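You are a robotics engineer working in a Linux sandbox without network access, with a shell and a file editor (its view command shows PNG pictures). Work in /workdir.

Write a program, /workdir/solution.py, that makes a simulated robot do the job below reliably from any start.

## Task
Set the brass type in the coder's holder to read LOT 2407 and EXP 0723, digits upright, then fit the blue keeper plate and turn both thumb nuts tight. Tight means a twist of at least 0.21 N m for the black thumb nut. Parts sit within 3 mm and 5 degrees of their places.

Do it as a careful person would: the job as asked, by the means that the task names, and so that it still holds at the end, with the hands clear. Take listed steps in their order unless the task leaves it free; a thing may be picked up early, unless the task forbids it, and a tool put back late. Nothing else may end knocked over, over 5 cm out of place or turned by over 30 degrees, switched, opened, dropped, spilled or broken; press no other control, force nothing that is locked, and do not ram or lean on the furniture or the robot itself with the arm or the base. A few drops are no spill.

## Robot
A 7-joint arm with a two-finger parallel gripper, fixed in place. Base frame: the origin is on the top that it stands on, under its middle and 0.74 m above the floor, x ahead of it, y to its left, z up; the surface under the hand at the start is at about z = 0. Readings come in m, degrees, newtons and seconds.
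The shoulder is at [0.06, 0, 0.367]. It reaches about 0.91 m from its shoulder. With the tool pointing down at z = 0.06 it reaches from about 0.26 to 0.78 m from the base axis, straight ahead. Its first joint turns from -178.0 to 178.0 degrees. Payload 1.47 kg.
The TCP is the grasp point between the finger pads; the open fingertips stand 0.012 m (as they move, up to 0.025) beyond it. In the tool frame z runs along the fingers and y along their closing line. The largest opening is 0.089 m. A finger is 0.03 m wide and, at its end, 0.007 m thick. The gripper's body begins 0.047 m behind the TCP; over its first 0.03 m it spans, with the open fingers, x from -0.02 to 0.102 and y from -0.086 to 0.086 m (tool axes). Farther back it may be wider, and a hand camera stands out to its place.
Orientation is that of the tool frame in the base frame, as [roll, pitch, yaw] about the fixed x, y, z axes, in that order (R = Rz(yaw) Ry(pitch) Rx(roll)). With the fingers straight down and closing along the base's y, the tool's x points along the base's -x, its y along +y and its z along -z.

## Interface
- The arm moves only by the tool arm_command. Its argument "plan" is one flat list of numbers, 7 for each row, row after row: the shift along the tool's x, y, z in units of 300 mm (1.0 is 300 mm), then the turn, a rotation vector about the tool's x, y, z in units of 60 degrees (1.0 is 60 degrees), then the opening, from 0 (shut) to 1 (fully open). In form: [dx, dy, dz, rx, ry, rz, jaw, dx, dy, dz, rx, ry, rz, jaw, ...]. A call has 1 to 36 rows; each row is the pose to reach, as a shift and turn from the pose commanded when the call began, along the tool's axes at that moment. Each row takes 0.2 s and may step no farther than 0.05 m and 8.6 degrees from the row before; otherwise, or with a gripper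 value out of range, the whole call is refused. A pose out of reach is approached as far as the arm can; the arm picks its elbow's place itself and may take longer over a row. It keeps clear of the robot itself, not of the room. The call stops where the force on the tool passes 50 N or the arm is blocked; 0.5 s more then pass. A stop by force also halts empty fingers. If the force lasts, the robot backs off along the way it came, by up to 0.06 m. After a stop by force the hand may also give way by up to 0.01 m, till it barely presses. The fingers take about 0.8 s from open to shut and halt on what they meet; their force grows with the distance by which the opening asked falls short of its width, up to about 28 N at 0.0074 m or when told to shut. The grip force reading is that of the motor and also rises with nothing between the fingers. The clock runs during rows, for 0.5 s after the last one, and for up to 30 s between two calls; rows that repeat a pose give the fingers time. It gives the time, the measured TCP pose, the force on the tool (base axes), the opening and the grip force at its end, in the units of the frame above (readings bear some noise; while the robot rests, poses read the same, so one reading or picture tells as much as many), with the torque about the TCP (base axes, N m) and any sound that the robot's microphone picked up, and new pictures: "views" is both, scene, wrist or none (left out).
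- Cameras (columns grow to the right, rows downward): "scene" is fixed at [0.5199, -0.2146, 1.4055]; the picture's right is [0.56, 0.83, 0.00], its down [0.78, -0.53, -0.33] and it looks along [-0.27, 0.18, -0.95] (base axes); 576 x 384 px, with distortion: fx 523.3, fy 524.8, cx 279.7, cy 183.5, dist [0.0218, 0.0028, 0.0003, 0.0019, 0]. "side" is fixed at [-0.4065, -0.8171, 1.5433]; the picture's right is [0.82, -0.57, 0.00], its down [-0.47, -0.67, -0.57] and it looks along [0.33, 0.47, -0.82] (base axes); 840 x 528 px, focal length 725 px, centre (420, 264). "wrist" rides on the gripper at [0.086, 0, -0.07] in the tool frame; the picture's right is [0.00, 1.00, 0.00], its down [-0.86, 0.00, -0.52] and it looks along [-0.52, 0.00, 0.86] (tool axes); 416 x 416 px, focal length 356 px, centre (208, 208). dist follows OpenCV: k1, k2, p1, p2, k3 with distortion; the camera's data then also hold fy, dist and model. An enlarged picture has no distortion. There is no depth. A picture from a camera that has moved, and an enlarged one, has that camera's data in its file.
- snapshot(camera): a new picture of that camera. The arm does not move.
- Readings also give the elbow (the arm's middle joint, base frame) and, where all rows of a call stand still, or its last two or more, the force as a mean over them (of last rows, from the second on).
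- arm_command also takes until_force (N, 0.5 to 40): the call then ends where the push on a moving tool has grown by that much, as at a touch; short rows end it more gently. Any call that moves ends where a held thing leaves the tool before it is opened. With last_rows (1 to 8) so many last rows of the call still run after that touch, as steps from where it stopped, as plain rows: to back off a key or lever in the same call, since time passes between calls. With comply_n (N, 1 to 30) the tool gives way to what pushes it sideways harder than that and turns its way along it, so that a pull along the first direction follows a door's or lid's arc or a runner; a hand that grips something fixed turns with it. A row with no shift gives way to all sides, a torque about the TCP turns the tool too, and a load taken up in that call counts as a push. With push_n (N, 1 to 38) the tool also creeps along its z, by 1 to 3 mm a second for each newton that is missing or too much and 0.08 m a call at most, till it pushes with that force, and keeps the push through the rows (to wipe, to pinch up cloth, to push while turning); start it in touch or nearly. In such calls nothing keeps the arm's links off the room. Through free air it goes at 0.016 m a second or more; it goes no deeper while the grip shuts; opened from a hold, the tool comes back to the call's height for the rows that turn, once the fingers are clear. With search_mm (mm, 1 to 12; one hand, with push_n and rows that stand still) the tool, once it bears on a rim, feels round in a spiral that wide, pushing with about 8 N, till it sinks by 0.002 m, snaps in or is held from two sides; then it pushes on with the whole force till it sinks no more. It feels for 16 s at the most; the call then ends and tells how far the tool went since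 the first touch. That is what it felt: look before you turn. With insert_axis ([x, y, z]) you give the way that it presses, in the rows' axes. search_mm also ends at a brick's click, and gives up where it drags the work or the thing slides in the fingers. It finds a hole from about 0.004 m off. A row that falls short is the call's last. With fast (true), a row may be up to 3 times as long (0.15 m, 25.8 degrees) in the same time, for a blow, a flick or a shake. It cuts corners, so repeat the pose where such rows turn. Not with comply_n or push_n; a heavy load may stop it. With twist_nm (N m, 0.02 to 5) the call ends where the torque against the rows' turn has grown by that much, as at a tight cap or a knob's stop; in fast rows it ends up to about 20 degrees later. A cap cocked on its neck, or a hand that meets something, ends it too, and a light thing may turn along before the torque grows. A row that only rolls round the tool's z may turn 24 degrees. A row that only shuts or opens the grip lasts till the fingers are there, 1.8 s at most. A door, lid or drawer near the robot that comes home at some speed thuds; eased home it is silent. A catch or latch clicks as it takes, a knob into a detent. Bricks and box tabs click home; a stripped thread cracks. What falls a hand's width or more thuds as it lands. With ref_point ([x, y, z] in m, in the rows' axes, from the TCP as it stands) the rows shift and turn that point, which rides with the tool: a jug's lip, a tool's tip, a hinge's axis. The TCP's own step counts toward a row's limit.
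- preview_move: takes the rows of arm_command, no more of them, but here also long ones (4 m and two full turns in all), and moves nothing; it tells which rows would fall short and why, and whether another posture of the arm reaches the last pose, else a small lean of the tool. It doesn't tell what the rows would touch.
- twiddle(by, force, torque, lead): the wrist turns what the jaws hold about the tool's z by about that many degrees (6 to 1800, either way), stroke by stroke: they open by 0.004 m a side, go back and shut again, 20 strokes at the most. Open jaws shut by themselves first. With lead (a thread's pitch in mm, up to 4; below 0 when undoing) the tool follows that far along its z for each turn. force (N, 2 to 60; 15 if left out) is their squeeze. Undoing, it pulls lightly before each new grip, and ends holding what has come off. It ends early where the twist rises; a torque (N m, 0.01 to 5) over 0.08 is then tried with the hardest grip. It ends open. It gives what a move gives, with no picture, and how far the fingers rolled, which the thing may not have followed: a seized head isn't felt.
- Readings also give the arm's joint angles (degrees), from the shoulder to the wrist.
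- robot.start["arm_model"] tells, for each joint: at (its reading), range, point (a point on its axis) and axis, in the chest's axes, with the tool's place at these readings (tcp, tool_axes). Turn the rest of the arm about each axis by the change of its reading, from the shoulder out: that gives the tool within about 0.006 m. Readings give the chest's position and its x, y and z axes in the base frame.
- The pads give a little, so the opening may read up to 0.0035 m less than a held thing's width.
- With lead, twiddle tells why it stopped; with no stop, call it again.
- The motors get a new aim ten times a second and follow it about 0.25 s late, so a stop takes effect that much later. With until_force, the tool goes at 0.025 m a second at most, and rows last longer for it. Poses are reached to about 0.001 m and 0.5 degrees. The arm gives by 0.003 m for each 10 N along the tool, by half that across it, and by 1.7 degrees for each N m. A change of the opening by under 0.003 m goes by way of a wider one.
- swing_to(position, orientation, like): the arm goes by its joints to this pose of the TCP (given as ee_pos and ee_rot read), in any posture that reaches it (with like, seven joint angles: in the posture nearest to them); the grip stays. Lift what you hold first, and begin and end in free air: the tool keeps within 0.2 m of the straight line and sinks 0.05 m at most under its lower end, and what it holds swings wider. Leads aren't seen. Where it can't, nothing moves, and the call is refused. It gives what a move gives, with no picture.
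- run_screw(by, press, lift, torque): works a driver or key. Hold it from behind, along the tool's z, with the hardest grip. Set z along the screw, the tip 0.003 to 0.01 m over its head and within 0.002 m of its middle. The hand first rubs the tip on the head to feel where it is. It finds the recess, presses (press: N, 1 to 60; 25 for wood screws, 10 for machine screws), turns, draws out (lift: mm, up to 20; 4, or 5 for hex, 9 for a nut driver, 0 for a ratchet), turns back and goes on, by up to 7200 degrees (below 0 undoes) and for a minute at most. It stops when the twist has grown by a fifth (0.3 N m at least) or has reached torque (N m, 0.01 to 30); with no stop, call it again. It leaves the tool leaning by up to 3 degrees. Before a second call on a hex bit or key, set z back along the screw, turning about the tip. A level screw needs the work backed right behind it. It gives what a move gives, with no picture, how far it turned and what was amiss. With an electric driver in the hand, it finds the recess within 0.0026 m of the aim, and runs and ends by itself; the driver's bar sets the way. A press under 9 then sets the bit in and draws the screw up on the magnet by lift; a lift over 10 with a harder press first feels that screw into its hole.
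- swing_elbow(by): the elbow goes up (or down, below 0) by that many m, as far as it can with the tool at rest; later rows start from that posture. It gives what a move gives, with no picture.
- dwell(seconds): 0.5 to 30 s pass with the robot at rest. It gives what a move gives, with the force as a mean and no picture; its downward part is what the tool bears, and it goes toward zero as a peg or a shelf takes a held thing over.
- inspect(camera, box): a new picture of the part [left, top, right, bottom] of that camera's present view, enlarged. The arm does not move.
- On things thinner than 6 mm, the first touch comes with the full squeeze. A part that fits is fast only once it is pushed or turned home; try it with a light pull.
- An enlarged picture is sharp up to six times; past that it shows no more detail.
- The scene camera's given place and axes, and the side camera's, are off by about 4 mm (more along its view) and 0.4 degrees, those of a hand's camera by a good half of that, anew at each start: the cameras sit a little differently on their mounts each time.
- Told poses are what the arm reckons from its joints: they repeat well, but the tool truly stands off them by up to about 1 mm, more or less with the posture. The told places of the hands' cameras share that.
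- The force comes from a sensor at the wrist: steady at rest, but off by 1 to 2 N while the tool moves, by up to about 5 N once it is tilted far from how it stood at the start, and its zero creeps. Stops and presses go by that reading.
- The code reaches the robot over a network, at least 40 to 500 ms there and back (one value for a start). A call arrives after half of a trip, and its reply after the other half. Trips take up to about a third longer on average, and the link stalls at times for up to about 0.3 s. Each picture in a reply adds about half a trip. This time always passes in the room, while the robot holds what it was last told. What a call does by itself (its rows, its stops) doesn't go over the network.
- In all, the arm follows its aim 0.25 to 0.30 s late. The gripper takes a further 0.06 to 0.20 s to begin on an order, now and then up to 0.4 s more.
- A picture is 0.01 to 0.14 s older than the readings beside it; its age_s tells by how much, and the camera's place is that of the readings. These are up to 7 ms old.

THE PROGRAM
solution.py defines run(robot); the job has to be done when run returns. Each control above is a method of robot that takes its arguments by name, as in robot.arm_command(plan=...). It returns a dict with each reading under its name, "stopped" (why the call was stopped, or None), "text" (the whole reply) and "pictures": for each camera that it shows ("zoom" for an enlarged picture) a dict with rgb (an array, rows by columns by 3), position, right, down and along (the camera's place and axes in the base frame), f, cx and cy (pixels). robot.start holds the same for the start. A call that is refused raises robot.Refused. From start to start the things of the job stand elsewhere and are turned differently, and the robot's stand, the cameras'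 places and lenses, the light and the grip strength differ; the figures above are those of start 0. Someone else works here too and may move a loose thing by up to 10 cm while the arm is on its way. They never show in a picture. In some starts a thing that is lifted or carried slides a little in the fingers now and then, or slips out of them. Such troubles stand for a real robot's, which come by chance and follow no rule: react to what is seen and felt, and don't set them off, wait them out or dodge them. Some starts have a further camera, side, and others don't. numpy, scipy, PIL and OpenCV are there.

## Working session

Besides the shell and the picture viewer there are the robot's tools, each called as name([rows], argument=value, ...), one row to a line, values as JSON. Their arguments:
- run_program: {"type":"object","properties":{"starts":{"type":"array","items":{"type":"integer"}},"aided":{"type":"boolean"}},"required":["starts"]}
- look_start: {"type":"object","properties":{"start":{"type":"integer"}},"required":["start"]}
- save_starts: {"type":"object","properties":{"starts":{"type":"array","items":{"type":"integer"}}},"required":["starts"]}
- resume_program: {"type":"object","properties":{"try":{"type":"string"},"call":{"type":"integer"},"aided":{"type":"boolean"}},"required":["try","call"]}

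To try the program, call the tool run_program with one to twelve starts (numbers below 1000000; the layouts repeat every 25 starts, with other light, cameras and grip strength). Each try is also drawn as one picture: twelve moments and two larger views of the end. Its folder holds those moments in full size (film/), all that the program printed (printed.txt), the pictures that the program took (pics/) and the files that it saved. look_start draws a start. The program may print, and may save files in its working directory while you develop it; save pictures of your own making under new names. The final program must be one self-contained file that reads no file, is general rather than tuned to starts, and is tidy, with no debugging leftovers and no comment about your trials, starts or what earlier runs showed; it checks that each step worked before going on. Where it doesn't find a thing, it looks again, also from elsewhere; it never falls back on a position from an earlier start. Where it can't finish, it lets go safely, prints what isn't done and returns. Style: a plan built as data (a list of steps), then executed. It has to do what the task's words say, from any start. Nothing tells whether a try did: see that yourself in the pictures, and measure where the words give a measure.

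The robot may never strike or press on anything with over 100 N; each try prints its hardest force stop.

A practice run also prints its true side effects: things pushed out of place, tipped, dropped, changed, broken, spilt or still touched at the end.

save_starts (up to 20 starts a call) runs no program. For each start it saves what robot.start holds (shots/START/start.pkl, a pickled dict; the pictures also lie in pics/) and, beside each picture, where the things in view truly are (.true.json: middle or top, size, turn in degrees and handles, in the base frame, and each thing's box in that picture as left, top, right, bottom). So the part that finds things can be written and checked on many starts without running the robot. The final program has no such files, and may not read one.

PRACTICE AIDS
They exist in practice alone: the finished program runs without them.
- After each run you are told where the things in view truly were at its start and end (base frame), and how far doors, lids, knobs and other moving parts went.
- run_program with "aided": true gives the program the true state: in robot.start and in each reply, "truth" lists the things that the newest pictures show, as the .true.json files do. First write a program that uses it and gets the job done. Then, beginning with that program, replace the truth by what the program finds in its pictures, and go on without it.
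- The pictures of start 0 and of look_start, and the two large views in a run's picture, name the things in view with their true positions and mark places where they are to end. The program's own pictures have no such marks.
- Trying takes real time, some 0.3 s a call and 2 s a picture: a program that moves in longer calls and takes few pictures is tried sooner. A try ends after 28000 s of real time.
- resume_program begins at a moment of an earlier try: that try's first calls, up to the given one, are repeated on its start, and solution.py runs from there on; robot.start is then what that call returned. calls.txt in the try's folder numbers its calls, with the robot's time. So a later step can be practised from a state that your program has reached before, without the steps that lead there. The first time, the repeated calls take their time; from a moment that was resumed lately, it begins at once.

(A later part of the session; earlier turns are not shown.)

```bash
cd /workdir && cat src/k_job.py
```

```text
# ------------------------------------------------------------------ doing the job

Part = namedtuple("Part", "name kind digit seat")
ENTRY = {"type": BLOCK_TOP - POCKET_FLOOR, "plate": POCKET_FLOOR + TYPE_HEIGHT - BLOCK_TOP,
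         "nut": STUD_TOP - BLOCK_TOP - PLATE_THICKNESS}
SEARCH_WIDTHS_MM = (2, 2, 3, 4)
WANTED_TWIST = 0.36


class Job:
    """The actions that the steps of the plan are made of. Each checks its own result."""

    def __init__(self, robot):
        self.arm = Arm(robot)
        self.cell = Cell(self.arm)
        self.eyes = Eyes(self.cell)
        self.way_out = None
        self.fitted = {}

    def seats(self, part):
        return [self.cell.holder @ part.seat @ way for way in SAME_WAYS[part.kind]]

    def check_hold(self):
        """Make sure that the held thing is still between the fingers."""
        cell = self.cell
        if abs(self.arm.width - cell.grasp.width) > 0.0045:
            thing, cell.held = cell.held, None
            self.eyes.lose(thing, apply(self.arm.tool, cell.in_hand[:3, 3]))
            raise Setback(f"the {thing.kind} is not in the fingers")

    def lower(self, tool, force):
        """Go in from the hover till the tool stands at a pose or touches something; tells how far it fell short."""
        self.arm.slide(tool, stride=0.008, until_force=force)
        return np.linalg.norm(tool[:3, 3] - self.arm.tool[:3, 3])

    def back_out(self):
        if self.way_out is not None:
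            self.arm.slide(self.way_out, stride=0.015)
            self.way_out = None

    def release(self):
        self.arm.grip(self.cell.grasp.width + SPARE_OPENING)
        self.cell.held = None

    def take(self, thing, seats):
        """Pick a thing up; gives the move that this begins, or None if a closer look calls for a new plan."""
        arm, cell = self.arm, self.cell
        move = cell.plan_move(thing, seats)
        if not move:
            self.eyes.review(thing.middle)
            raise Setback(f"the {thing.kind} is out of the hand's reach")
        arm.grip(move.grasp.width + SPARE_OPENING)
        cell.travel(move.taking.hover, move.taking.joints)
        found = self.eyes.confirm(thing)
        if not found or found.digit != thing.digit:
            return None
        frames = [found.frame @ turn("z", yaw_of(inverse(found.frame) @ move.taking.frame))] if found.kind == "nut" else found.ways
        frame = min(frames, key=lambda frame: difference(frame, move.taking.frame)[1])
        reach = cell.reach(found, frame, move.grasp, cell.obstacles(but=found))
        if not reach or np.any(np.greater(difference(reach.hover, arm.tool), (0.015, 12))):
            return None
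        self.way_out = reach.hover
        arm.slide(reach.hover)
        arm.slide(nudge_toward(reach.tool, reach.hover, 0.03))
        arm.settle(nudge_toward(reach.tool, reach.hover, 0.03))
        if self.lower(reach.tool, 7) > 0.003:
            raise Setback(f"the hand did not get down to the {thing.kind}")
        arm.grip(0)
        cell.held, cell.grasp = found, move.grasp
        self.check_hold()
        self.back_out()
        self.check_hold()
        return move

    def set_down(self, frames):
        """Leave the held thing on the bench at one of the poses."""
        cell, thing = self.cell, self.cell.held
        for reach in cell.reaches(thing, frames, cell.grasp)[:1]:
            cell.travel(reach.hover, reach.joints)
            self.way_out = reach.hover
            self.arm.slide(nudge_toward(reach.tool, reach.hover, 0.02))
            self.lower(raised(reach.tool, -0.004), 3)
            self.check_hold()
            self.release()
            thing.frame = reach.frame
            self.back_out()
            self.eyes.confirm(thing)
            return
        raise Setback(f"there is no place to leave the {thing.kind}")

    def fetch(self, part):
        """Get a part into the hand, held so that it can go into its seat."""
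        for _ in range(8):
            move = self.take(self.eyes.find(part.kind, part.digit), self.seats(part))
            if move and move.aside is None:
                return
            if move:
                self.set_down([move.aside])
        raise Setback(f"the {part.kind} could not be taken")

    def measure_grasp(self):
        """See how the held thing really sits in the fingers."""
        cell = self.cell
        frame, digit = self.eyes.measure(cell.held.kind, self.arm.tool @ cell.in_hand, slack=0.3)
        if frame is None or digit != cell.held.digit:
            raise Setback(f"the {cell.held.kind} does not sit in the fingers as it should")
        cell.grasp = cell.grasp._replace(tool=inverse(frame) @ self.arm.tool)

    def bring(self, part):
        """Carry the held part over its seat; gives the seat as it will lie in it, in the holder's frame."""
        cell = self.cell
        for reach in cell.reaches(cell.held, self.seats(part), cell.grasp, seating=True)[:1]:
            cell.travel(reach.hover, reach.joints)
            self.way_out = reach.hover
            return inverse(cell.holder) @ reach.frame
        raise Setback(f"the {part.kind} cannot be brought to its seat")

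    def height_over(self, seat):
        return (inverse(seat) @ self.arm.tool @ self.cell.in_hand)[2, 3]

    def press_in(self, seat, depth, force):
        """Line the held thing up over a seat and lower it to a depth below its entry, or till it touches."""
        arm, cell = self.arm, self.cell
        self.measure_grasp()
        if not cell.reach(cell.held, seat, cell.grasp, cell.obstacles(), seating=True, least=0.0003):
            raise Setback(f"the {cell.held.kind} has slid too far in the fingers")
        entry = raised(seat, ENTRY[cell.held.kind] + 0.003) @ cell.grasp.tool
        arm.slide(entry, stride=0.01, until_force=15)
        arm.settle(entry, cell.in_hand[:3, 3])
        arm.slide(raised(arm.tool, -0.003 - depth), stride=0.002, until_force=force)
        self.check_hold()

    def leave(self, part, frame):
        """Let go of the held thing in its seat."""
        self.fitted[part.name] = self.cell.held
        self.cell.held.frame, self.cell.held.placed = frame, True
        self.release()

    def in_seat(self, part):
        thing = self.fitted.get(part.name)
        return thing if thing and thing.placed else None

    def check_seat(self, part, highest=0.0):
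        """Make sure by eye that a part sits in its seat, no higher than given; tells its height there."""
        thing = self.fitted[part.name]
        frame, digit = self.eyes.measure(part.kind, thing.frame)
        thing.placed = False
        if frame is None:
            self.eyes.lose(thing, thing.middle)
            raise Setback(f"{part.name} does not show in its seat")
        height = frame[2, 3] - part.seat[2, 3]
        distance, angle = difference(frame, raised(thing.frame, frame[2, 3] - thing.frame[2, 3]))
        if digit != part.digit or height > highest + 0.0045 or distance > 0.004 or angle > 6:
            thing.frame, thing.digit = frame, digit
            raise Setback(f"{part.name} is not home")
        thing.placed = True
        return height

    def survey(self):
        self.eyes.survey()

    def bring_out(self, *parts):
        """Move hemmed-in type to free places while the holder is still empty."""
        for part in parts:
            for thing in self.cell.loose(part.kind):
                if thing.digit == part.digit and thing in self.cell.things and not self.cell.direct_move(thing, self.seats(part)):
                    move = self.cell.plan_move(thing, self.seats(part)) and self.take(thing, self.seats(part))
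                    if move:
                        self.set_down([move.aside])

    def fit(self, part):
        """Put a piece of type or the plate into its seat, feeling round for it if it meets a rim."""
        arm, cell, entry = self.arm, self.cell, ENTRY[part.kind]
        self.fetch(part)
        seat = self.bring(part)
        if part.kind == "type":
            self.eyes.measure_holder()
        seat = cell.holder @ seat
        for width in SEARCH_WIDTHS_MM:
            self.press_in(seat, entry + 0.002, 6)
            if entry / 2 < self.height_over(seat) < entry + 0.003:
                arm.rows([np.eye(4)] * 2, push_n=8, search_mm=width, insert_axis=(-arm.tool[2, :3]).tolist())
            if self.height_over(seat) < entry / 2:
                break
            arm.slide(raised(arm.tool, 0.008), stride=0.003)
        else:
            raise Setback(f"{part.name} does not go in")
        arm.slide(raised(arm.tool, -max(self.height_over(seat), 0)), stride=0.002, until_force=6)
        self.leave(part, seat)
        self.back_out()
        self.check_seat(part)

    def proofread(self, *parts):
        """Read the whole text once more; a piece that is not right is set afresh."""
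        for part in parts:
            if not self.in_seat(part):
                self.fit(part)
        if not self.cell.look_at(apply(self.cell.holder, 0.05 * UP), distances=(0.24, 0.3, 0.38)):
            raise Setback("the text cannot be seen")
        for part in parts:
            self.check_seat(part)

    def start_nut(self, part):
        """Put a nut on its stud and give it the first stroke, about its own axis."""
        arm, cell = self.arm, self.cell
        self.fetch(part)
        seat = cell.holder @ self.bring(part)
        self.press_in(seat, 0.004, 3)
        if abs(self.height_over(seat) - ENTRY["nut"]) > 0.003:
            raise Setback(f"{part.name} did not meet its stud")
        start = arm.tool @ cell.in_hand
        arm.rows([inverse(arm.tool) @ start @ flat(0, 0, -0.001 * share, -120 * share) @ cell.grasp.tool
                  for share in np.linspace(0, 1, 17)[1:]])
        self.check_hold()
        self.leave(part, raised(seat, ENTRY["nut"] - 0.001))

    def tighten(self, part):
        """Run a nut down its stud till it bears on the plate and the wrist has felt the wanted twist."""
        arm, cell = self.arm, self.cell
        if not self.in_seat(part):
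            self.start_nut(part)
        nut, grasp = self.in_seat(part), next(grasp for grasp in GRASPS["nut"] if grasp.final)
        reach = next(iter(cell.reaches(nut, self.seats(part), grasp, seating=True)), None)
        if not reach:
            raise Setback(f"there is no room to turn {part.name}")
        if self.way_out is None or joint_span(reach.joints * (1, 1, 1, 1, 1, 1, 0), arm.joints * (1, 1, 1, 1, 1, 1, 0)) > 25:
            self.back_out()
            arm.grip(grasp.width + SPARE_OPENING)
            cell.travel(reach.hover, reach.joints)
        self.way_out, twisted = reach.hover, False
        for _ in range(7):
            height = self.check_seat(part, ENTRY["nut"])
            nut.frame = raised(reach.frame, height)
            if twisted and height < 0.0025:
                self.way_out = raised(arm.tool, HOVER)
                return self.back_out()
            arm.slide(nut.frame @ grasp.tool)
            arm.settle(nut.frame @ grasp.tool)
            reply = arm.call("twiddle", by=900, lead=THREAD_PITCH_MM, torque=WANTED_TWIST)
            arm.opening, twisted = arm.width, "rose to the torque" in (reply["stopped"] or "")
        raise Setback(f"{part.name} does not come tight")

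    def withdraw(self):
        self.arm.slide(raised(self.arm.tool, 0.05))

    def recover(self):
        """Come away from a setback with an empty hand."""
        cell = self.cell
        if cell.held:
            with contextlib.suppress(Setback):
                self.check_hold()
        if not cell.held and self.way_out is not None and self.arm.opening == 0:
            self.arm.grip(self.arm.width + SPARE_OPENING)
        self.back_out()
        if cell.held:
            self.set_down([frame for frames in cell.free_places(cell.held, np.eye(4)) for frame in frames])

    def let_go(self):
        """Give up: leave what is held on a free place, or else gently on whatever lies below it."""
        with contextlib.suppress(Setback):
            self.recover()
        if self.cell.held:
            with contextlib.suppress(Setback):
                self.way_out = self.arm.tool
                self.lower(raised(self.arm.tool, -self.height_over(np.eye(4))), 3)
                self.release()
                self.back_out()


# ------------------------------------------------------------------ the plan

Step = namedtuple("Step", "name action parts")
LOT, EXP = "2407", "0723"
PLACES = [f"place {place} of {row}" for row in ("LOT", "EXP") for place in (1, 2, 3, 4)]
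TYPE = [Part(f"the {digit} in {place}", "type", digit, pocket) for digit, place, pocket in zip(LOT + EXP, PLACES, POCKETS)]
PLATE = Part("the keeper plate", "plate", None, shift(z=BLOCK_TOP))
NUTS = [Part(f"the {side} thumb nut", "nut", None, shift(x, 0, BLOCK_TOP + PLATE_THICKNESS))
        for side, x in (("left", -STUD_OFFSET), ("right", STUD_OFFSET))]
TRIES = 7

PLAN = [
    Step("find the holder and the parts", Job.survey, []),
    Step("bring out hemmed-in type", Job.bring_out, TYPE),
    *[Step(f"set {part.name}", Job.fit, [part]) for part in TYPE],
    Step("read the text over", Job.proofread, TYPE),
    Step(f"fit {PLATE.name}", Job.fit, [PLATE]),
    *[Step(f"tighten {part.name}", Job.tighten, [part]) for part in NUTS],
    Step("take the hand clear", Job.withdraw, []),
]


def carry_out(job, step):
    """Try a step till it has worked; tells whether it did."""
    for _ in range(TRIES):
        try:
            job.recover()
            step.action(job, *step.parts)
            return True
        except Setback as setback:
            print(f"Setback ({step.name}): {setback}")
    return False


def run(robot):
    job = Job(robot)
    for index, step in enumerate(PLAN):
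        if not carry_out(job, step):
            job.let_go()
            print("Not done:", "; ".join(left.name for left in PLAN[index:]))
            return
    print(f"Done: the holder reads LOT {LOT} and EXP {EXP}, the plate is on and both nuts are tight.")
```

```bash
cd /workdir && cat dev/trace.py dev/cellof.py dev/vis.py dev/s.py dev/mkstate.py dev/t3.py; ls runs
```

```text
# ---- TRACE (dev only)
import time as _time, traceback as _tb, pickle as _pk
np.set_printoptions(precision=1, suppress=True, linewidth=200)
_J = {'t': 0, 'pics': [], 'job': None, 'truth': {}}
def _mm(v): return (np.asarray(v) * 1e3).round(1)
def _f(F): return 'None' if F is None else f"{_mm(F[:3,3])} y{yaw_of(F):.1f} l{lean_of(F):.1f}"
def _rel(A, B):
    D = inverse(A) @ B
    return f"{_mm(D[:3,3])} r{Rotation.from_matrix(D[:3,:3]).as_rotvec(degrees=True).round(1)}"
_LOG = []
def _say(*a): _LOG.append(' '.join(map(str, (f"{_J['t']:.0f}s #{_J.get('n',0)}", *a))))
_print = print
def print(*a, **k): _say('>>', *a); _print(*a, **k)
def _wrap(cls, name, after=None, before=None):
    old = getattr(cls, name)
    def new(self, *a, **k):
        b = before(self, *a, **k) if before else None
        r = old(self, *a, **k)
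        if after: after(self, r, b, *a, **k)
        return r
    setattr(cls, name, new)
def _note(s, r, b, *a):
    _J['t'] = r.get('time_s', 0); _J['last'] = r
_wrap(Arm, 'note', _note)
def _call(s, r, b, control, **k):
    extra = [l for l in r['text'].split('\n') if l.split(':')[0] in ('sound', 'sounds', 'heard') or 'short' in l]
    if control == 'twiddle' or 'search_mm' in k or (r['stopped'] and 'as much as was asked' not in r['stopped']) or extra:
        _say('CALL', control, 'search' * ('search_mm' in k), (r['stopped'] or '')[:60], [e[-95:] for e in extra], 'F', r['ft_force'], r['torque'], 'w', r['gripper_width'], r.get('fingers rolled'), _f(s.tool), s.joints.round().astype(int))
    if control == 'swing_to':
        d = np.abs(s.joints - k['like']).max()
        if d > 8: _say('swing off by', round(d), np.round(k['like']), s.joints.round())
_wrap(Arm, 'call', lambda *a, **k: _call(*a, **k))
_ocall = Arm.call
def _call2(s, control, **k):
    _J['n'] = _J.get('n', 0) + 1
    try: return _ocall(s, control, **k)
    except Setback as e:
        _say('RAISED', str(e)[:150], control, s.joints.round(), _f(s.tool), np.round(k.get('like', 0)), _mm(k.get('position', 0))); raise
Arm.call = _call2
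def _shoot(s, r, b, *a):
    _J['n'] = _J.get('n', 0) + 1
    _J['pics'].append(dict(rgb=r.rgb.astype(np.uint8), f=r.focal, cx=r.middle[0], cy=r.middle[1], tool=r.tool, mount=r.mount, screens=r.screens, n=_J['n'], width=s.width))
_wrap(Arm, 'shoot', _shoot)
_wrap(Eyes, 'calibrate', lambda s, r, b: _say('calibrated', _f(s.cell.holder), 'mount', _rel(b, s.arm.mount)), lambda s: s.arm.mount)
_wrap(Eyes, 'survey', lambda s, r, b: _say('things', '; '.join(f"{t.kind[0]}{t.digit or ''} {(t.middle[:2]*1e3).round().astype(int)}" + (' lying' if lean_of(t.frame) > 20 else '') for t in s.cell.things), 'pics', len(_J['pics'])))
_wrap(Eyes, 'confirm', lambda s, r, b, t: _say('confirm', t.kind, t.digit, (f'{r.digit} {_rel(b, r.frame)}' if r else 'GONE')), lambda s, t: t.frame)
_wrap(Eyes, 'measure', lambda s, r, b, kind, F, **k: _say('  measure', kind, r[1], _rel(F, r[0]) if r[0] is not None else 'FAILED', 'pic', len(_J['pics']) - 1))
_wrap(Eyes, 'measure_holder', lambda s, r, b: _say('  holder', _rel(b, s.cell.holder)), lambda s: s.cell.holder)
_wrap(Eyes, 'review', lambda s, r, b, p, **k: _say('review', _mm(p), [(t.kind[0], t.digit, round(lean_of(t.frame))) for t in s.cell.loose('type', 'nut', 'clutter', 'plate') if np.linalg.norm(t.middle - p) < .15]))
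_wrap(Job, 'take', lambda s, r, b, t, seats: _say('took', t.kind, t.digit, r and (round(np.degrees(np.arcsin(r.grasp.tool[2, 0]))), 'aside' * (r.aside is not None)), 'w', s.arm.width, 'q5', round(s.arm.joints[4])))
_wrap(Job, 'press_in', lambda s, r, b, seat, *a: _say('  pressed', _rel(seat, s.arm.tool @ s.cell.in_hand), 'F', _J['last']['ft_force'], _J['last']['torque'], 'q5', round(s.arm.joints[4])))
_oi = Job.__init__
def _init(s, robot): _oi(s, robot); _J['job'] = s
Job.__init__ = _init
_oc = carry_out
def carry_out(job, step):
    _say('==', step.name)
    _J.setdefault('states', []).append((step.name, _J.get('n', 0), copy.deepcopy(job.cell.things), job.arm.mount))
    for nm, t in job.fitted.items(): t.name = nm
    _J['states'][-1] = (step.name, _J.get('n', 0), copy.deepcopy(job.cell.things), job.arm.mount)
    return _oc(job, step)
_run = run
def run(robot):
    t0 = _time.time()
    try: _run(robot)
    except Exception: print(_tb.format_exc()[-1500:])
    print('end; real', round(_time.time() - t0), 'cpu', round(_time.process_time()), 'pics', len(_J['pics']))
    open('trace.txt', 'w').write('\n'.join(_LOG) + '\n')
    _pk.dump(dict(pics=_J['pics'], states=[(a, n, [vars(t) for t in T], m) for a, n, T, m in _J.get('states', [])]), open('log.pkl', 'wb'))
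exec(open('/workdir/dev/vis.py').read())
class R:
    def __init__(s,n): s.start=pickle.load(open(f'/workdir/shots/{n%25}/start.pkl','rb'))
def job_of(run,step=-1):
    L=pickle.load(open(f'/workdir/runs/{run}/log.pkl','rb'));name,n,T,m=L['states'][step]
    job=Job(R(int(run.split('start')[1])));job.arm.mount=m
    for t in T:
        th=Thing(t['kind'],t['frame'],t['digit']);vars(th).update(t);job.cell.things.append(th)
        if 'name' in t: job.fitted[t['name']]=th
    return job
import glob,pickle,json,sys,time
sys.path.insert(0,'/workdir');from tile import tile
exec(''.join(open(f).read() for f in sorted(glob.glob('/workdir/src/*.py'))))
np.set_printoptions(precision=4,suppress=True,linewidth=200)
M0=pose((0.0853,0,-0.07))@turn('xyz',(-31.13,0,90))
def loadlog(run,w=0.089):
    L=pickle.load(open(f'/workdir/runs/{run}/log.pkl','rb'));out=[]
    for p in L:
        if p['tag']=='arm':continue
        P=Picture(p,p['T'],M0,np.concatenate([moved(p['T'],hand_boxes(w)[:9]),STAND]));P.tag=p['tag'];P.truth=p['truth'];out.append(P)
    return out
def truths(n):
    S={}
    for f in glob.glob(f'/workdir/shots/{n}/pics/*.true.json'):
        for t in json.load(open(f))['things']: S[(t['name'],tuple(t['centre']))]=t
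    for f in glob.glob(f'/workdir/runs/007_start{n}/log.pkl'):
        for p in pickle.load(open(f,'rb')):
            for t in p['truth'] or []: S[(t['name'],tuple(t['centre']))]=t
    return list(S.values())
def ortho(P,frame,xs,ys):
    X=np.stack(np.broadcast_arrays(xs[None],ys[:,None],0.),-1);u=P.project(apply(frame,X))
    return np.dstack([sample(P.rgb[...,c].copy(),u) for c in range(3)]),u
def load(run):
    L=pickle.load(open(f'/workdir/runs/{run}/log.pkl','rb'));out=[]
    for p in L['pics']:
        P=Picture(p,p['tool'],p['mount'],p['screens']);P.n=p['n'];P.width=p['width'];out.append(P)
    return out,L['states']
def show(Ps,out='/workdir/pics/s.png',ncol=4,h=None,marks=None):
    ims=[]
    for k,P in enumerate(Ps):
        im=P.rgb.astype(np.uint8).copy()
        for u in (P.project(marks[k]) if marks and marks[k] is not None else ()): cv2.circle(im,tuple(np.round(u-.5).astype(int)),1,(0,255,0),-1)
        cv2.putText(im,f'#{P.n}',(4,16),0,.55,(255,0,0),2);ims.append(im)
    tile(ims,out,ncol,h)
exec(open('/workdir/dev/vis.py').read())
P,S=load(sys.argv[1]);I=[]
for a in sys.argv[2:]:
    I+=[i for i,p in enumerate(P) if p.n==int(a[1:])] if a[0]=='n' else (list(range(*map(int,a.split(':')))) if ':' in a else [int(a)])
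show([P[i] for i in I],ncol=min(4,len(I)),h=330 if len(I)>3 else None)
"mkstate RUN STEPINDEX [CALL]: writes dev/state.py; prints the call to resume at"
import pickle,sys,base64
L=pickle.load(open(f'/workdir/runs/{sys.argv[1]}/log.pkl','rb'));k=int(sys.argv[2])
S=[s for s in L['states']];name,n,T,m=S[k];print(name,'call',n)
T=[{a:(b.tolist() if hasattr(b,'tolist') else b) for a,b in t.items()} for t in T]
open('/workdir/dev/state.py','w').write(f'''
_T={T!r}
def _job(robot):
    r=robot.snapshot(camera="wrist");robot.start["pictures"]=r["pictures"]
    job=_Job(robot);job.arm.mount=np.array({m.tolist()!r});_J["n"]={int(sys.argv[3]) if len(sys.argv)>3 else n}+1
    for t in _T:
        th=Thing(t["kind"],np.array(t["frame"]),t["digit"]);vars(th).update({{k:v for k,v in t.items() if k!="frame"}});job.cell.things.append(th)
        if 'name' in t: job.fitted[t['name']]=th
    return job
_Job=Job;Job=_job
PLAN=PLAN[[s.name for s in PLAN].index({name!r}):]
''')
import time;t0=time.time()
exec(open('/workdir/dev/vis.py').read());print('import',time.time()-t0,{k:(len(v),sum(g.final for g in v)) for k,v in GRASPS.items()})
names='zero one two three four five six seven eight'.split()
class R:pass
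def cell_of(n):
    r=R();r.start=pickle.load(open(f'/workdir/shots/{n}/start.pkl','rb'));c=Cell(Arm(r));T=truths(n)
    Ps=[]
    for cam,p in r.start['pictures'].items():
        Ps.append(Picture(p,pose(p['position'],np.array([p['right'],p['down'],p['along']]).T),np.eye(4),STAND))
    for t in T:
        k={'brass':'type','black':'nut','leaflet':'leaflet'}.get(t['name'].split()[0]) or t['name'].split()[-1]
        F=flat(*t['centre'][:2],max(0,t['foot_top_z'][0]),t['yaw'])
        if k=='leaflet':F=F@shift(0,-.0965)
        if k=='type' and t['tilt']>50:F=resting('type',turn('x',96),(*t['centre'][:2],t['yaw']),0)
        c.things.append(Thing(k,F,str(names.index(t['name'].split()[-1])) if k=='type' else None))
    s,H,_=locate(Ps,HOLDER_PATTERN)
    if not c.all('leaflet'): c.things.append(Thing('leaflet',locate(Ps,LEAFLET_PATTERN)[1]))
    L=c.all('leaflet')[0].frame
    H=flat(*H[:2,3],0,yaw_of(H)+180*(abs(wrap(yaw_of(H)-yaw_of(L)))>90))
    D=inverse(H)@L
    if not(.15<D[1,3]<.22 and abs(yaw_of(D))<9): H=flat(*apply(L,(0,-.185,0)),round(yaw_of(L)/45)*45);s=0
    c.things+=[Thing('holder',H),Thing('wall',H)];return c,s
def tl(g): return round(np.degrees(np.arcsin(g.tool[2,0])))
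if __name__=='__main__':
  for n in map(int,sys.argv[1:]):
    c,s=cell_of(n);o=[];t0=time.time();H=c.holder
    steps=[('type',d,[H@P]) for d,P in zip('24070723',POCKETS)]+[('plate',None,[H@shift(z=.03)@w for w in SAME_WAYS['plate']])]+[('nut',None,[H@shift(x,0,.036)@w for w in SAME_WAYS['nut']]) for x in(-.072,.072)]
    c.arm.joints=np.array([0,-10,0,105,0,85,0.]);c.arm.width=.028
    for k,d,goals in steps:
        th=[t for t in c.loose(k) if t.digit==d]
        if not th:o.append('?');continue
        th=th[0];w=''
        try:
            for i in range(3):
                m=c.plan_move(th,goals)
                if not m: raise Setback('no move')
                g,r=m.grasp,m.taking;w+=f'{tl(g)}'+'F'*int(abs(r.joints[4])>70);w+='+'*(len(c.route(r.joints))-1);c.arm.joints=r.joints;c.arm.tool=r.hover
                c.held=th;c.grasp=g;r=c.reaches(th,goals if m.aside is None else [m.aside],g,seating=m.aside is None)[0];w+='f'*int(abs(r.joints[4])>70);w+='*'*(len(c.route(r.joints))-1);c.arm.joints=r.joints;c.arm.tool=r.hover;c.held=None;th.frame=r.frame
                if m.aside is None:break
                w+='>'
            else:w+='LOOP'
        except Setback as e: w+=f' FAIL {e} {th.frame[:2,3]}';c.held=None;th.frame=goals[0]
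        th.placed=True;o.append(w)
    print(n,round(s,2),H[:2,3],' | '.join(o),round(time.time()-t0,1),flush=True)
003_start1
004_start16
005_start1
006_start16
006_start18
006_start22
006_start3
006_start5
006_start9
007_start16
007_start18
007_start22
007_start3
007_start5
007_start9
008_start1
009_start1
010_start1
011_start0
012_start1
013_start1
013_start12
014_start1
015_start1
016_start1
017_start12
018_start0
018_start10
018_start11
018_start16
018_start2
018_start3
018_start4
018_start5
018_start6
018_start7
018_start8
018_start9
019_start10
020_start10
```

```bash
cd /workdir && for s in 2 16 3 8; do echo "=== $s"; grep -v "  measure\|  holder\|  pressed" runs/018_start$s/trace.txt | cut -c1-210 | tail -n 22; done; cat dev/x.py; cat runs/020_start10/trace.txt | cut -c1-220 | head -20
```

```text
=== 2
380s #225 confirm type None None [ 1.1 -9.5 20.5] r[-96.   -3.4  -3. ]
380s #225 took type None None w 0.0267 q5 -5
386s #230 review [659.   -0.2  18. ] [('t', '8', 0), ('t', '7', 8), ('c', None, 0)]
392s #234 review [697.5  42.9   9. ] [('t', None, 96)]
392s #234 >> Setback (set the 7 in place 2 of EXP): the type is out of the hand's reach
400s #238 confirm type None None [ 0.2 -9.5 21. ] r[-96.   -3.4  -3. ]
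400s #238 took type None None w 0.0267 q5 -4
406s #243 review [659.   -0.2  18. ] [('t', '8', 0), ('t', '7', 8), ('c', None, 0)]
411s #248 review [696.8  43.3   9.3] [('t', None, 96)]
411s #248 >> Setback (set the 7 in place 2 of EXP): the type is out of the hand's reach
420s #252 confirm type None None [ 0.5 -9.5 20.9] r[-96.   -1.7  -1.5]
420s #252 took type None None w 0.0267 q5 -4
425s #257 review [659.   -0.2  18. ] [('t', '8', 0), ('t', '7', 8), ('c', None, 0)]
431s #261 review [697.   43.8   9.2] [('t', None, 96)]
431s #261 >> Setback (set the 7 in place 2 of EXP): the type is out of the hand's reach
439s #265 confirm type None None [-0.5 -9.5 20.8] r[-96.   -1.7  -1.5]
439s #265 took type None None w 0.0267 q5 -4
444s #270 review [659.   -0.2  18. ] [('t', '8', 0), ('t', '7', 8), ('c', None, 0)]
450s #274 review [697.4  42.9   9.1] [('t', None, 96)]
450s #274 >> Setback (set the 7 in place 2 of EXP): the type is out of the hand's reach
450s #274 >> Not done: set the 7 in place 2 of EXP; set the 2 in place 3 of EXP; set the 3 in place 4 of EXP; read the text over; fit the keeper plate; tighten the left thumb nut; tighten the right thumb nut; t
450s #274 >> end; real 495 cpu 44 pics 126
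=== 16
591s #444 took type None None w 0.0276 q5 25
591s #444 >> Setback (set the 0 in place 1 of EXP): the type could not be taken
597s #450 confirm type None None [-1.1  2.7 25.3] r[ -0.  179.  -18.8]
597s #450 took type None None w 0.0276 q5 -30
604s #455 confirm type None None [-1.1  2.8 27.1] r[  -0.  -179.    18.8]
604s #455 took type None None w 0.0276 q5 24
610s #460 confirm type None None [-1.2  3.  28.2] r[ -0.  177.  -18.6]
610s #460 took type None None w 0.0276 q5 -30
615s #465 confirm type None None [-1.   3.1 29.1] r[  0.  179.  -18.8]
615s #465 took type None None w 0.0276 q5 26
621s #471 confirm type None None [-1.   3.  28.2] r[  -0.  -179.    18.8]
621s #471 took type None None w 0.0276 q5 -28
629s #476 confirm type None None [-0.4  3.  28.1] r[  0.  179.  -18.8]
629s #476 took type None None w 0.0276 q5 26
636s #479 swing off by 9 [ 25.   3.  25. 163. -30.  12. -97.] [ 34.   3.  16. 163. -28.  12. -99.]
636s #482 confirm type None None [-0.4  3.  28.7] r[  -0.  -179.    18.8]
636s #482 took type None None w 0.0276 q5 -28
643s #487 confirm type None None [-0.7  2.8 27. ] r[  -0.  -177.    18.6]
643s #487 took type None None w 0.0276 q5 26
643s #487 >> Setback (set the 0 in place 1 of EXP): the type could not be taken
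643s #487 >> Not done: set the 0 in place 1 of EXP; set the 7 in place 2 of EXP; set the 2 in place 3 of EXP; set the 3 in place 4 of EXP; read the text over; fit the keeper plate; tighten the left thumb nut; t
643s #487 >> end; real 826 cpu 117 pics 196
=== 3
97s #65 things h [ 275 -150]; w [ 818 -148]; l [ 590 -133]; t [316 153]; p [ 486 -451]; t7 [156 -45]; t2 [170  23]; t6 [267  81]; t8 [265 127]; t5 [319  84]; t0 [ 419 -167]; t7 [425 -19]; t1 [368 133]; t3 [356 
97s #65 == bring out hemmed-in type
103s #68 RAISED swing_to was refused: it found no way there; nothing moved swing_to [-69.  20.  28. 134.  79.  -9. -59.] [ 373.1 -397.8  153.5] y-71.0 l150.5 [ -65.   11.   73.  162.  166.  -25. -141.] [179.7  
105s #70 RAISED swing_to was refused: it found no way there; nothing moved swing_to [-68.  16.  52. 148. 120. -17. -97.] [ 338.  -161.7  111.3] y-44.8 l166.9 [ -65.   11.   73.  162.  166.  -25. -141.] [179.7  
107s #72 RAISED swing_to was refused: it found no way there; nothing moved swing_to [ -68.   13.   65.  156.  141.  -21. -116.] [268.1 -60.4 106.2] y-31.2 l177.9 [ -65.   11.   73.  162.  166.  -25. -141.] [179
109s #74 RAISED swing_to was refused: it found no way there; nothing moved swing_to [ -69.   13.   73.  159.  151.  -23. -124.] [224.9 -17.7 108.6] y-24.4 l176.4 [ -65.   11.   73.  162.  166.  -25. -141.] [179
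110s #76 RAISED swing_to was refused: it found no way there; nothing moved swing_to [ -68.   13.   75.  161.  156.  -24. -130.] [201.7   1.  110.9] y-20.5 l173.1 [ -65.   11.   73.  162.  166.  -25. -141.] [179
110s #76 >> Setback (bring out hemmed-in type): swing_to was refused: it found no way there; nothing moved
113s #78 RAISED swing_to was refused: it found no way there; nothing moved swing_to [ -68.   13.   75.  161.  156.  -25. -130.] [202.    0.7 110.9] y-20.6 l173.0 [ -65.   11.   73.  162.  166.  -25. -141.] [179
113s #78 >> Setback (bring out hemmed-in type): swing_to was refused: it found no way there; nothing moved
115s #80 RAISED swing_to was refused: it found no way there; nothing moved swing_to [ -68.   13.   75.  161.  156.  -25. -130.] [202.    0.7 110.9] y-20.6 l173.0 [ -65.   11.   73.  162.  166.  -25. -141.] [179
115s #80 >> Setback (bring out hemmed-in type): swing_to was refused: it found no way there; nothing moved
118s #82 RAISED swing_to was refused: it found no way there; nothing moved swing_to [ -68.   13.   75.  161.  156.  -25. -130.] [202.    0.7 110.9] y-20.6 l173.0 [ -65.   11.   73.  162.  166.  -25. -141.] [179
118s #82 >> Setback (bring out hemmed-in type): swing_to was refused: it found no way there; nothing moved
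120s #84 RAISED swing_to was refused: it found no way there; nothing moved swing_to [ -68.   13.   75.  161.  156.  -25. -130.] [202.    0.7 110.9] y-20.6 l173.0 [ -65.   11.   73.  162.  166.  -25. -141.] [179
120s #84 >> Setback (bring out hemmed-in type): swing_to was refused: it found no way there; nothing moved
123s #86 RAISED swing_to was refused: it found no way there; nothing moved swing_to [ -68.   13.   75.  161.  156.  -25. -130.] [202.    0.7 110.9] y-20.6 l173.0 [ -65.   11.   73.  162.  166.  -25. -141.] [179
123s #86 >> Setback (bring out hemmed-in type): swing_to was refused: it found no way there; nothing moved
126s #88 RAISED swing_to was refused: it found no way there; nothing moved swing_to [ -68.   13.   75.  161.  156.  -25. -130.] [202.    0.7 110.9] y-20.6 l173.0 [ -65.   11.   73.  162.  166.  -25. -141.] [179
126s #88 >> Setback (bring out hemmed-in type): swing_to was refused: it found no way there; nothing moved
126s #88 >> Not done: bring out hemmed-in type; set the 2 in place 1 of LOT; set the 4 in place 2 of LOT; set the 0 in place 3 of LOT; set the 7 in place 4 of LOT; set the 0 in place 1 of EXP; set the 7 in plac
126s #88 >> end; real 154 cpu 23 pics 38
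=== 8
86s #67 >> Setback (bring out hemmed-in type): the hand did not get down to the type
88s #68 CALL arm_command   ['out of reach, approached as far as the arm can: row 5 (row 5: joint 5 at its end (1 is at the shoulder); short by 0.011 m and 0.0 degrees)'] F [-0.1, -0.1, 0.1] [0.01, 0.0, 0.0] w 0
93s #75 confirm type 0 0 [-0.1  0.1  0. ] r[0.  0.  0.4]
101s #79 CALL arm_command   ['out of reach, approached as far as the arm can: row 3 (row 3: joint 1, 3 at its end (1 is at the shoulder); short by 0.004 m and 0.0 degrees)'] F [-0.4, -0.1, 1.0] [0.01, -0.04, 0.
101s #79 >> Setback (bring out hemmed-in type): the hand did not get down to the type
135s #84 confirm type 0 0 [0.2 0.2 0. ] r[ 0.   0.  -0.3]
139s #87 CALL arm_command   ['out of reach, approached as far as the arm can: row 3 (row 3: joint 1, 3 at its end (1 is at the shoulder); short by 0.005 m and 0.0 degrees)'] F [-0.2, 0.5, -0.2] [-0.06, -0.02, 0
139s #87 >> Setback (bring out hemmed-in type): the hand did not get down to the type
173s #92 confirm type 0 0 [-0.  -0.3  0. ] r[0.  0.  0.4]
178s #96 CALL arm_command   ['out of reach, approached as far as the arm can: row 3 (row 3: joint 1, 3 at its end (1 is at the shoulder); short by 0.004 m and 0.0 degrees)'] F [-0.8, 0.1, -0.2] [-0.01, -0.11, 0
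178s #96 >> Setback (bring out hemmed-in type): the hand did not get down to the type
212s #101 confirm type 0 0 [-0.4  0.1  0. ] r[ 0.   0.  -0.3]
218s #106 CALL arm_command   ['out of reach, approached as far as the arm can: row 3 (row 3: joint 1, 3 at its end (1 is at the shoulder); short by 0.004 m and 0.0 degrees)'] F [-0.7, 0.1, -0.1] [-0.02, -0.1, 0
218s #106 >> Setback (bring out hemmed-in type): the hand did not get down to the type
252s #111 confirm type 0 0 [ 0.1 -0.   0. ] r[0.  0.  0.2]
256s #114 CALL arm_command   ['out of reach, approached as far as the arm can: row 3 (row 3: joint 1, 3 at its end (1 is at the shoulder); short by 0.004 m and 0.0 degrees)'] F [-0.7, 0.3, 0.4] [-0.04, -0.1, 0.
256s #114 >> Setback (bring out hemmed-in type): the hand did not get down to the type
290s #119 confirm type 0 0 [-0.1  0.1  0. ] r[ 0.   0.  -0.5]
296s #124 CALL arm_command   ['out of reach, approached as far as the arm can: row 3 (row 3: joint 1, 3 at its end (1 is at the shoulder); short by 0.005 m and 0.0 degrees)'] F [-0.1, 0.3, 0.0] [-0.04, -0.01, 0
296s #124 >> Setback (bring out hemmed-in type): the hand did not get down to the type
298s #125 >> Not done: bring out hemmed-in type; set the 2 in place 1 of LOT; set the 4 in place 2 of LOT; set the 0 in place 3 of LOT; set the 7 in place 4 of LOT; set the 0 in place 1 of EXP; set the 7 in pla
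298s #125 >> end; real 6763 cpu 6169 pics 53

def _xrun(robot):
    job=Job(robot);a,c=job.arm,job.cell
    q=lambda:a.joints.round().astype(int)
    T=a.tool;print('start',q(),_f(a.tool))
    r=a.call('twiddle',by=240,lead=1.25,torque=.36);print('tw',q(),_mm(a.tool[:3,3]-T[:3,3]),r['ft_force'],(r['stopped'] or '')[:50],a.width,r['fingers rolled'])
    a.grip(.038);a.rows([turn('z',-24*k) for k in range(1,6)]);print(' back',q(),_mm(a.tool[:3,3]-T[:3,3]))
    a.grip(.026)
    for k in range(5):
        r=a.rows([turn('z',24)]);print(' roll',q(),_mm(a.tool[:3,3]-T[:3,3]),r['ft_force'],(r['stopped'] or '')[:50])
    a.grip(.038);a.rows([turn('z',-24*k) for k in range(1,6)]);print(' back',q(),_mm(a.tool[:3,3]-T[:3,3]))
    for k in range(3):
        r=a.call('twiddle',by=480,lead=1.25,torque=.36);print('tw',q(),_mm(a.tool[:3,3]-T[:3,3]),r['ft_force'],(r['stopped'] or '')[:50],a.width,r['fingers rolled'])
        if r['stopped']: print(r['text']);break
        a.grip(.043);T=raised(T,-.0004*r['fingers rolled']/120);a.slide(T);a.settle(T);print(' back',q())
_run=_xrun
574s #333 >> start [ 14   4   1 168   2   7  18] [321.4  67.4  78.1] y-5.1 l179.6
594s #334 CALL twiddle   [] F [-0.2, 0.6, 0.1] [-0.09, -0.02, 0.0] w 0.0453 240.0 [320.   68.7  81. ] y-65.3 l179.9 [ 55   4 -35 168  18   8  67]
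594s #334 >> tw [ 55   4 -35 168  18   8  67] [-1.4  1.3  2.9] [-0.2, 0.6, 0.1]  0.0453 240.0
597s #336 >>  back [ 33   4 -16 168   8   8 -46] [-1.2  0.9  2.3]
600s #338 >>  roll [ 36   4 -18 168  10   9 -23] [-0.6  1.4  2.2] [0.7, 1.4, 0.0] 
601s #339 >>  roll [ 38   4 -20 168  12   8  -1] [-0.8  1.1  2.1] [2.9, 1.5, 0.0] 
602s #340 >>  roll [ 42   4 -23 168  13   8  23] [-0.7  1.   2. ] [0.5, 0.5, -0.3] 
603s #341 >>  roll [ 45   4 -26 168  16   8  45] [-0.8  0.9  2. ] [0.6, 0.6, -0.3] 
604s #342 >>  roll [ 48   4 -29 168  18   8  67] [-0.7  0.5  2. ] [-0.5, 0.3, 0.9] 
607s #344 >>  back [ 29   4 -12 169   6   8 -44] [-0.9  0.3  2.5]
626s #345 CALL twiddle  the force on the tool passed its limit at 50 N (the readings [] F [-0.8, 0.8, 0.0] [-0.11, 0.02, 0.0] w 0.0288 379.0 [320.7  68.8  80.6] y-151.8 l179.1 [ 72   6 -49 167  28  11 147]
626s #345 >> tw [ 72   6 -49 167  28  11 147] [-0.7  1.4  2.5] [-0.8, 0.8, 0.0] the force on the tool passed its limit at 50 N (th 0.0288 379.0
626s #345 >> time_s: 626.3
ee_pos: [0.3207, 0.0688, 0.0806]
ee_rot: [179.8, -0.9, -151.8]
ft_force: [-0.8, 0.8, 0.0]
torque: [-0.11, 0.02, 0.0]
gripper_width: 0.0288
grip_force: 23.8
joint angles: [71.5, 6.5, -48.9, 166.9, 27.6, 10.8, 147.4]
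```

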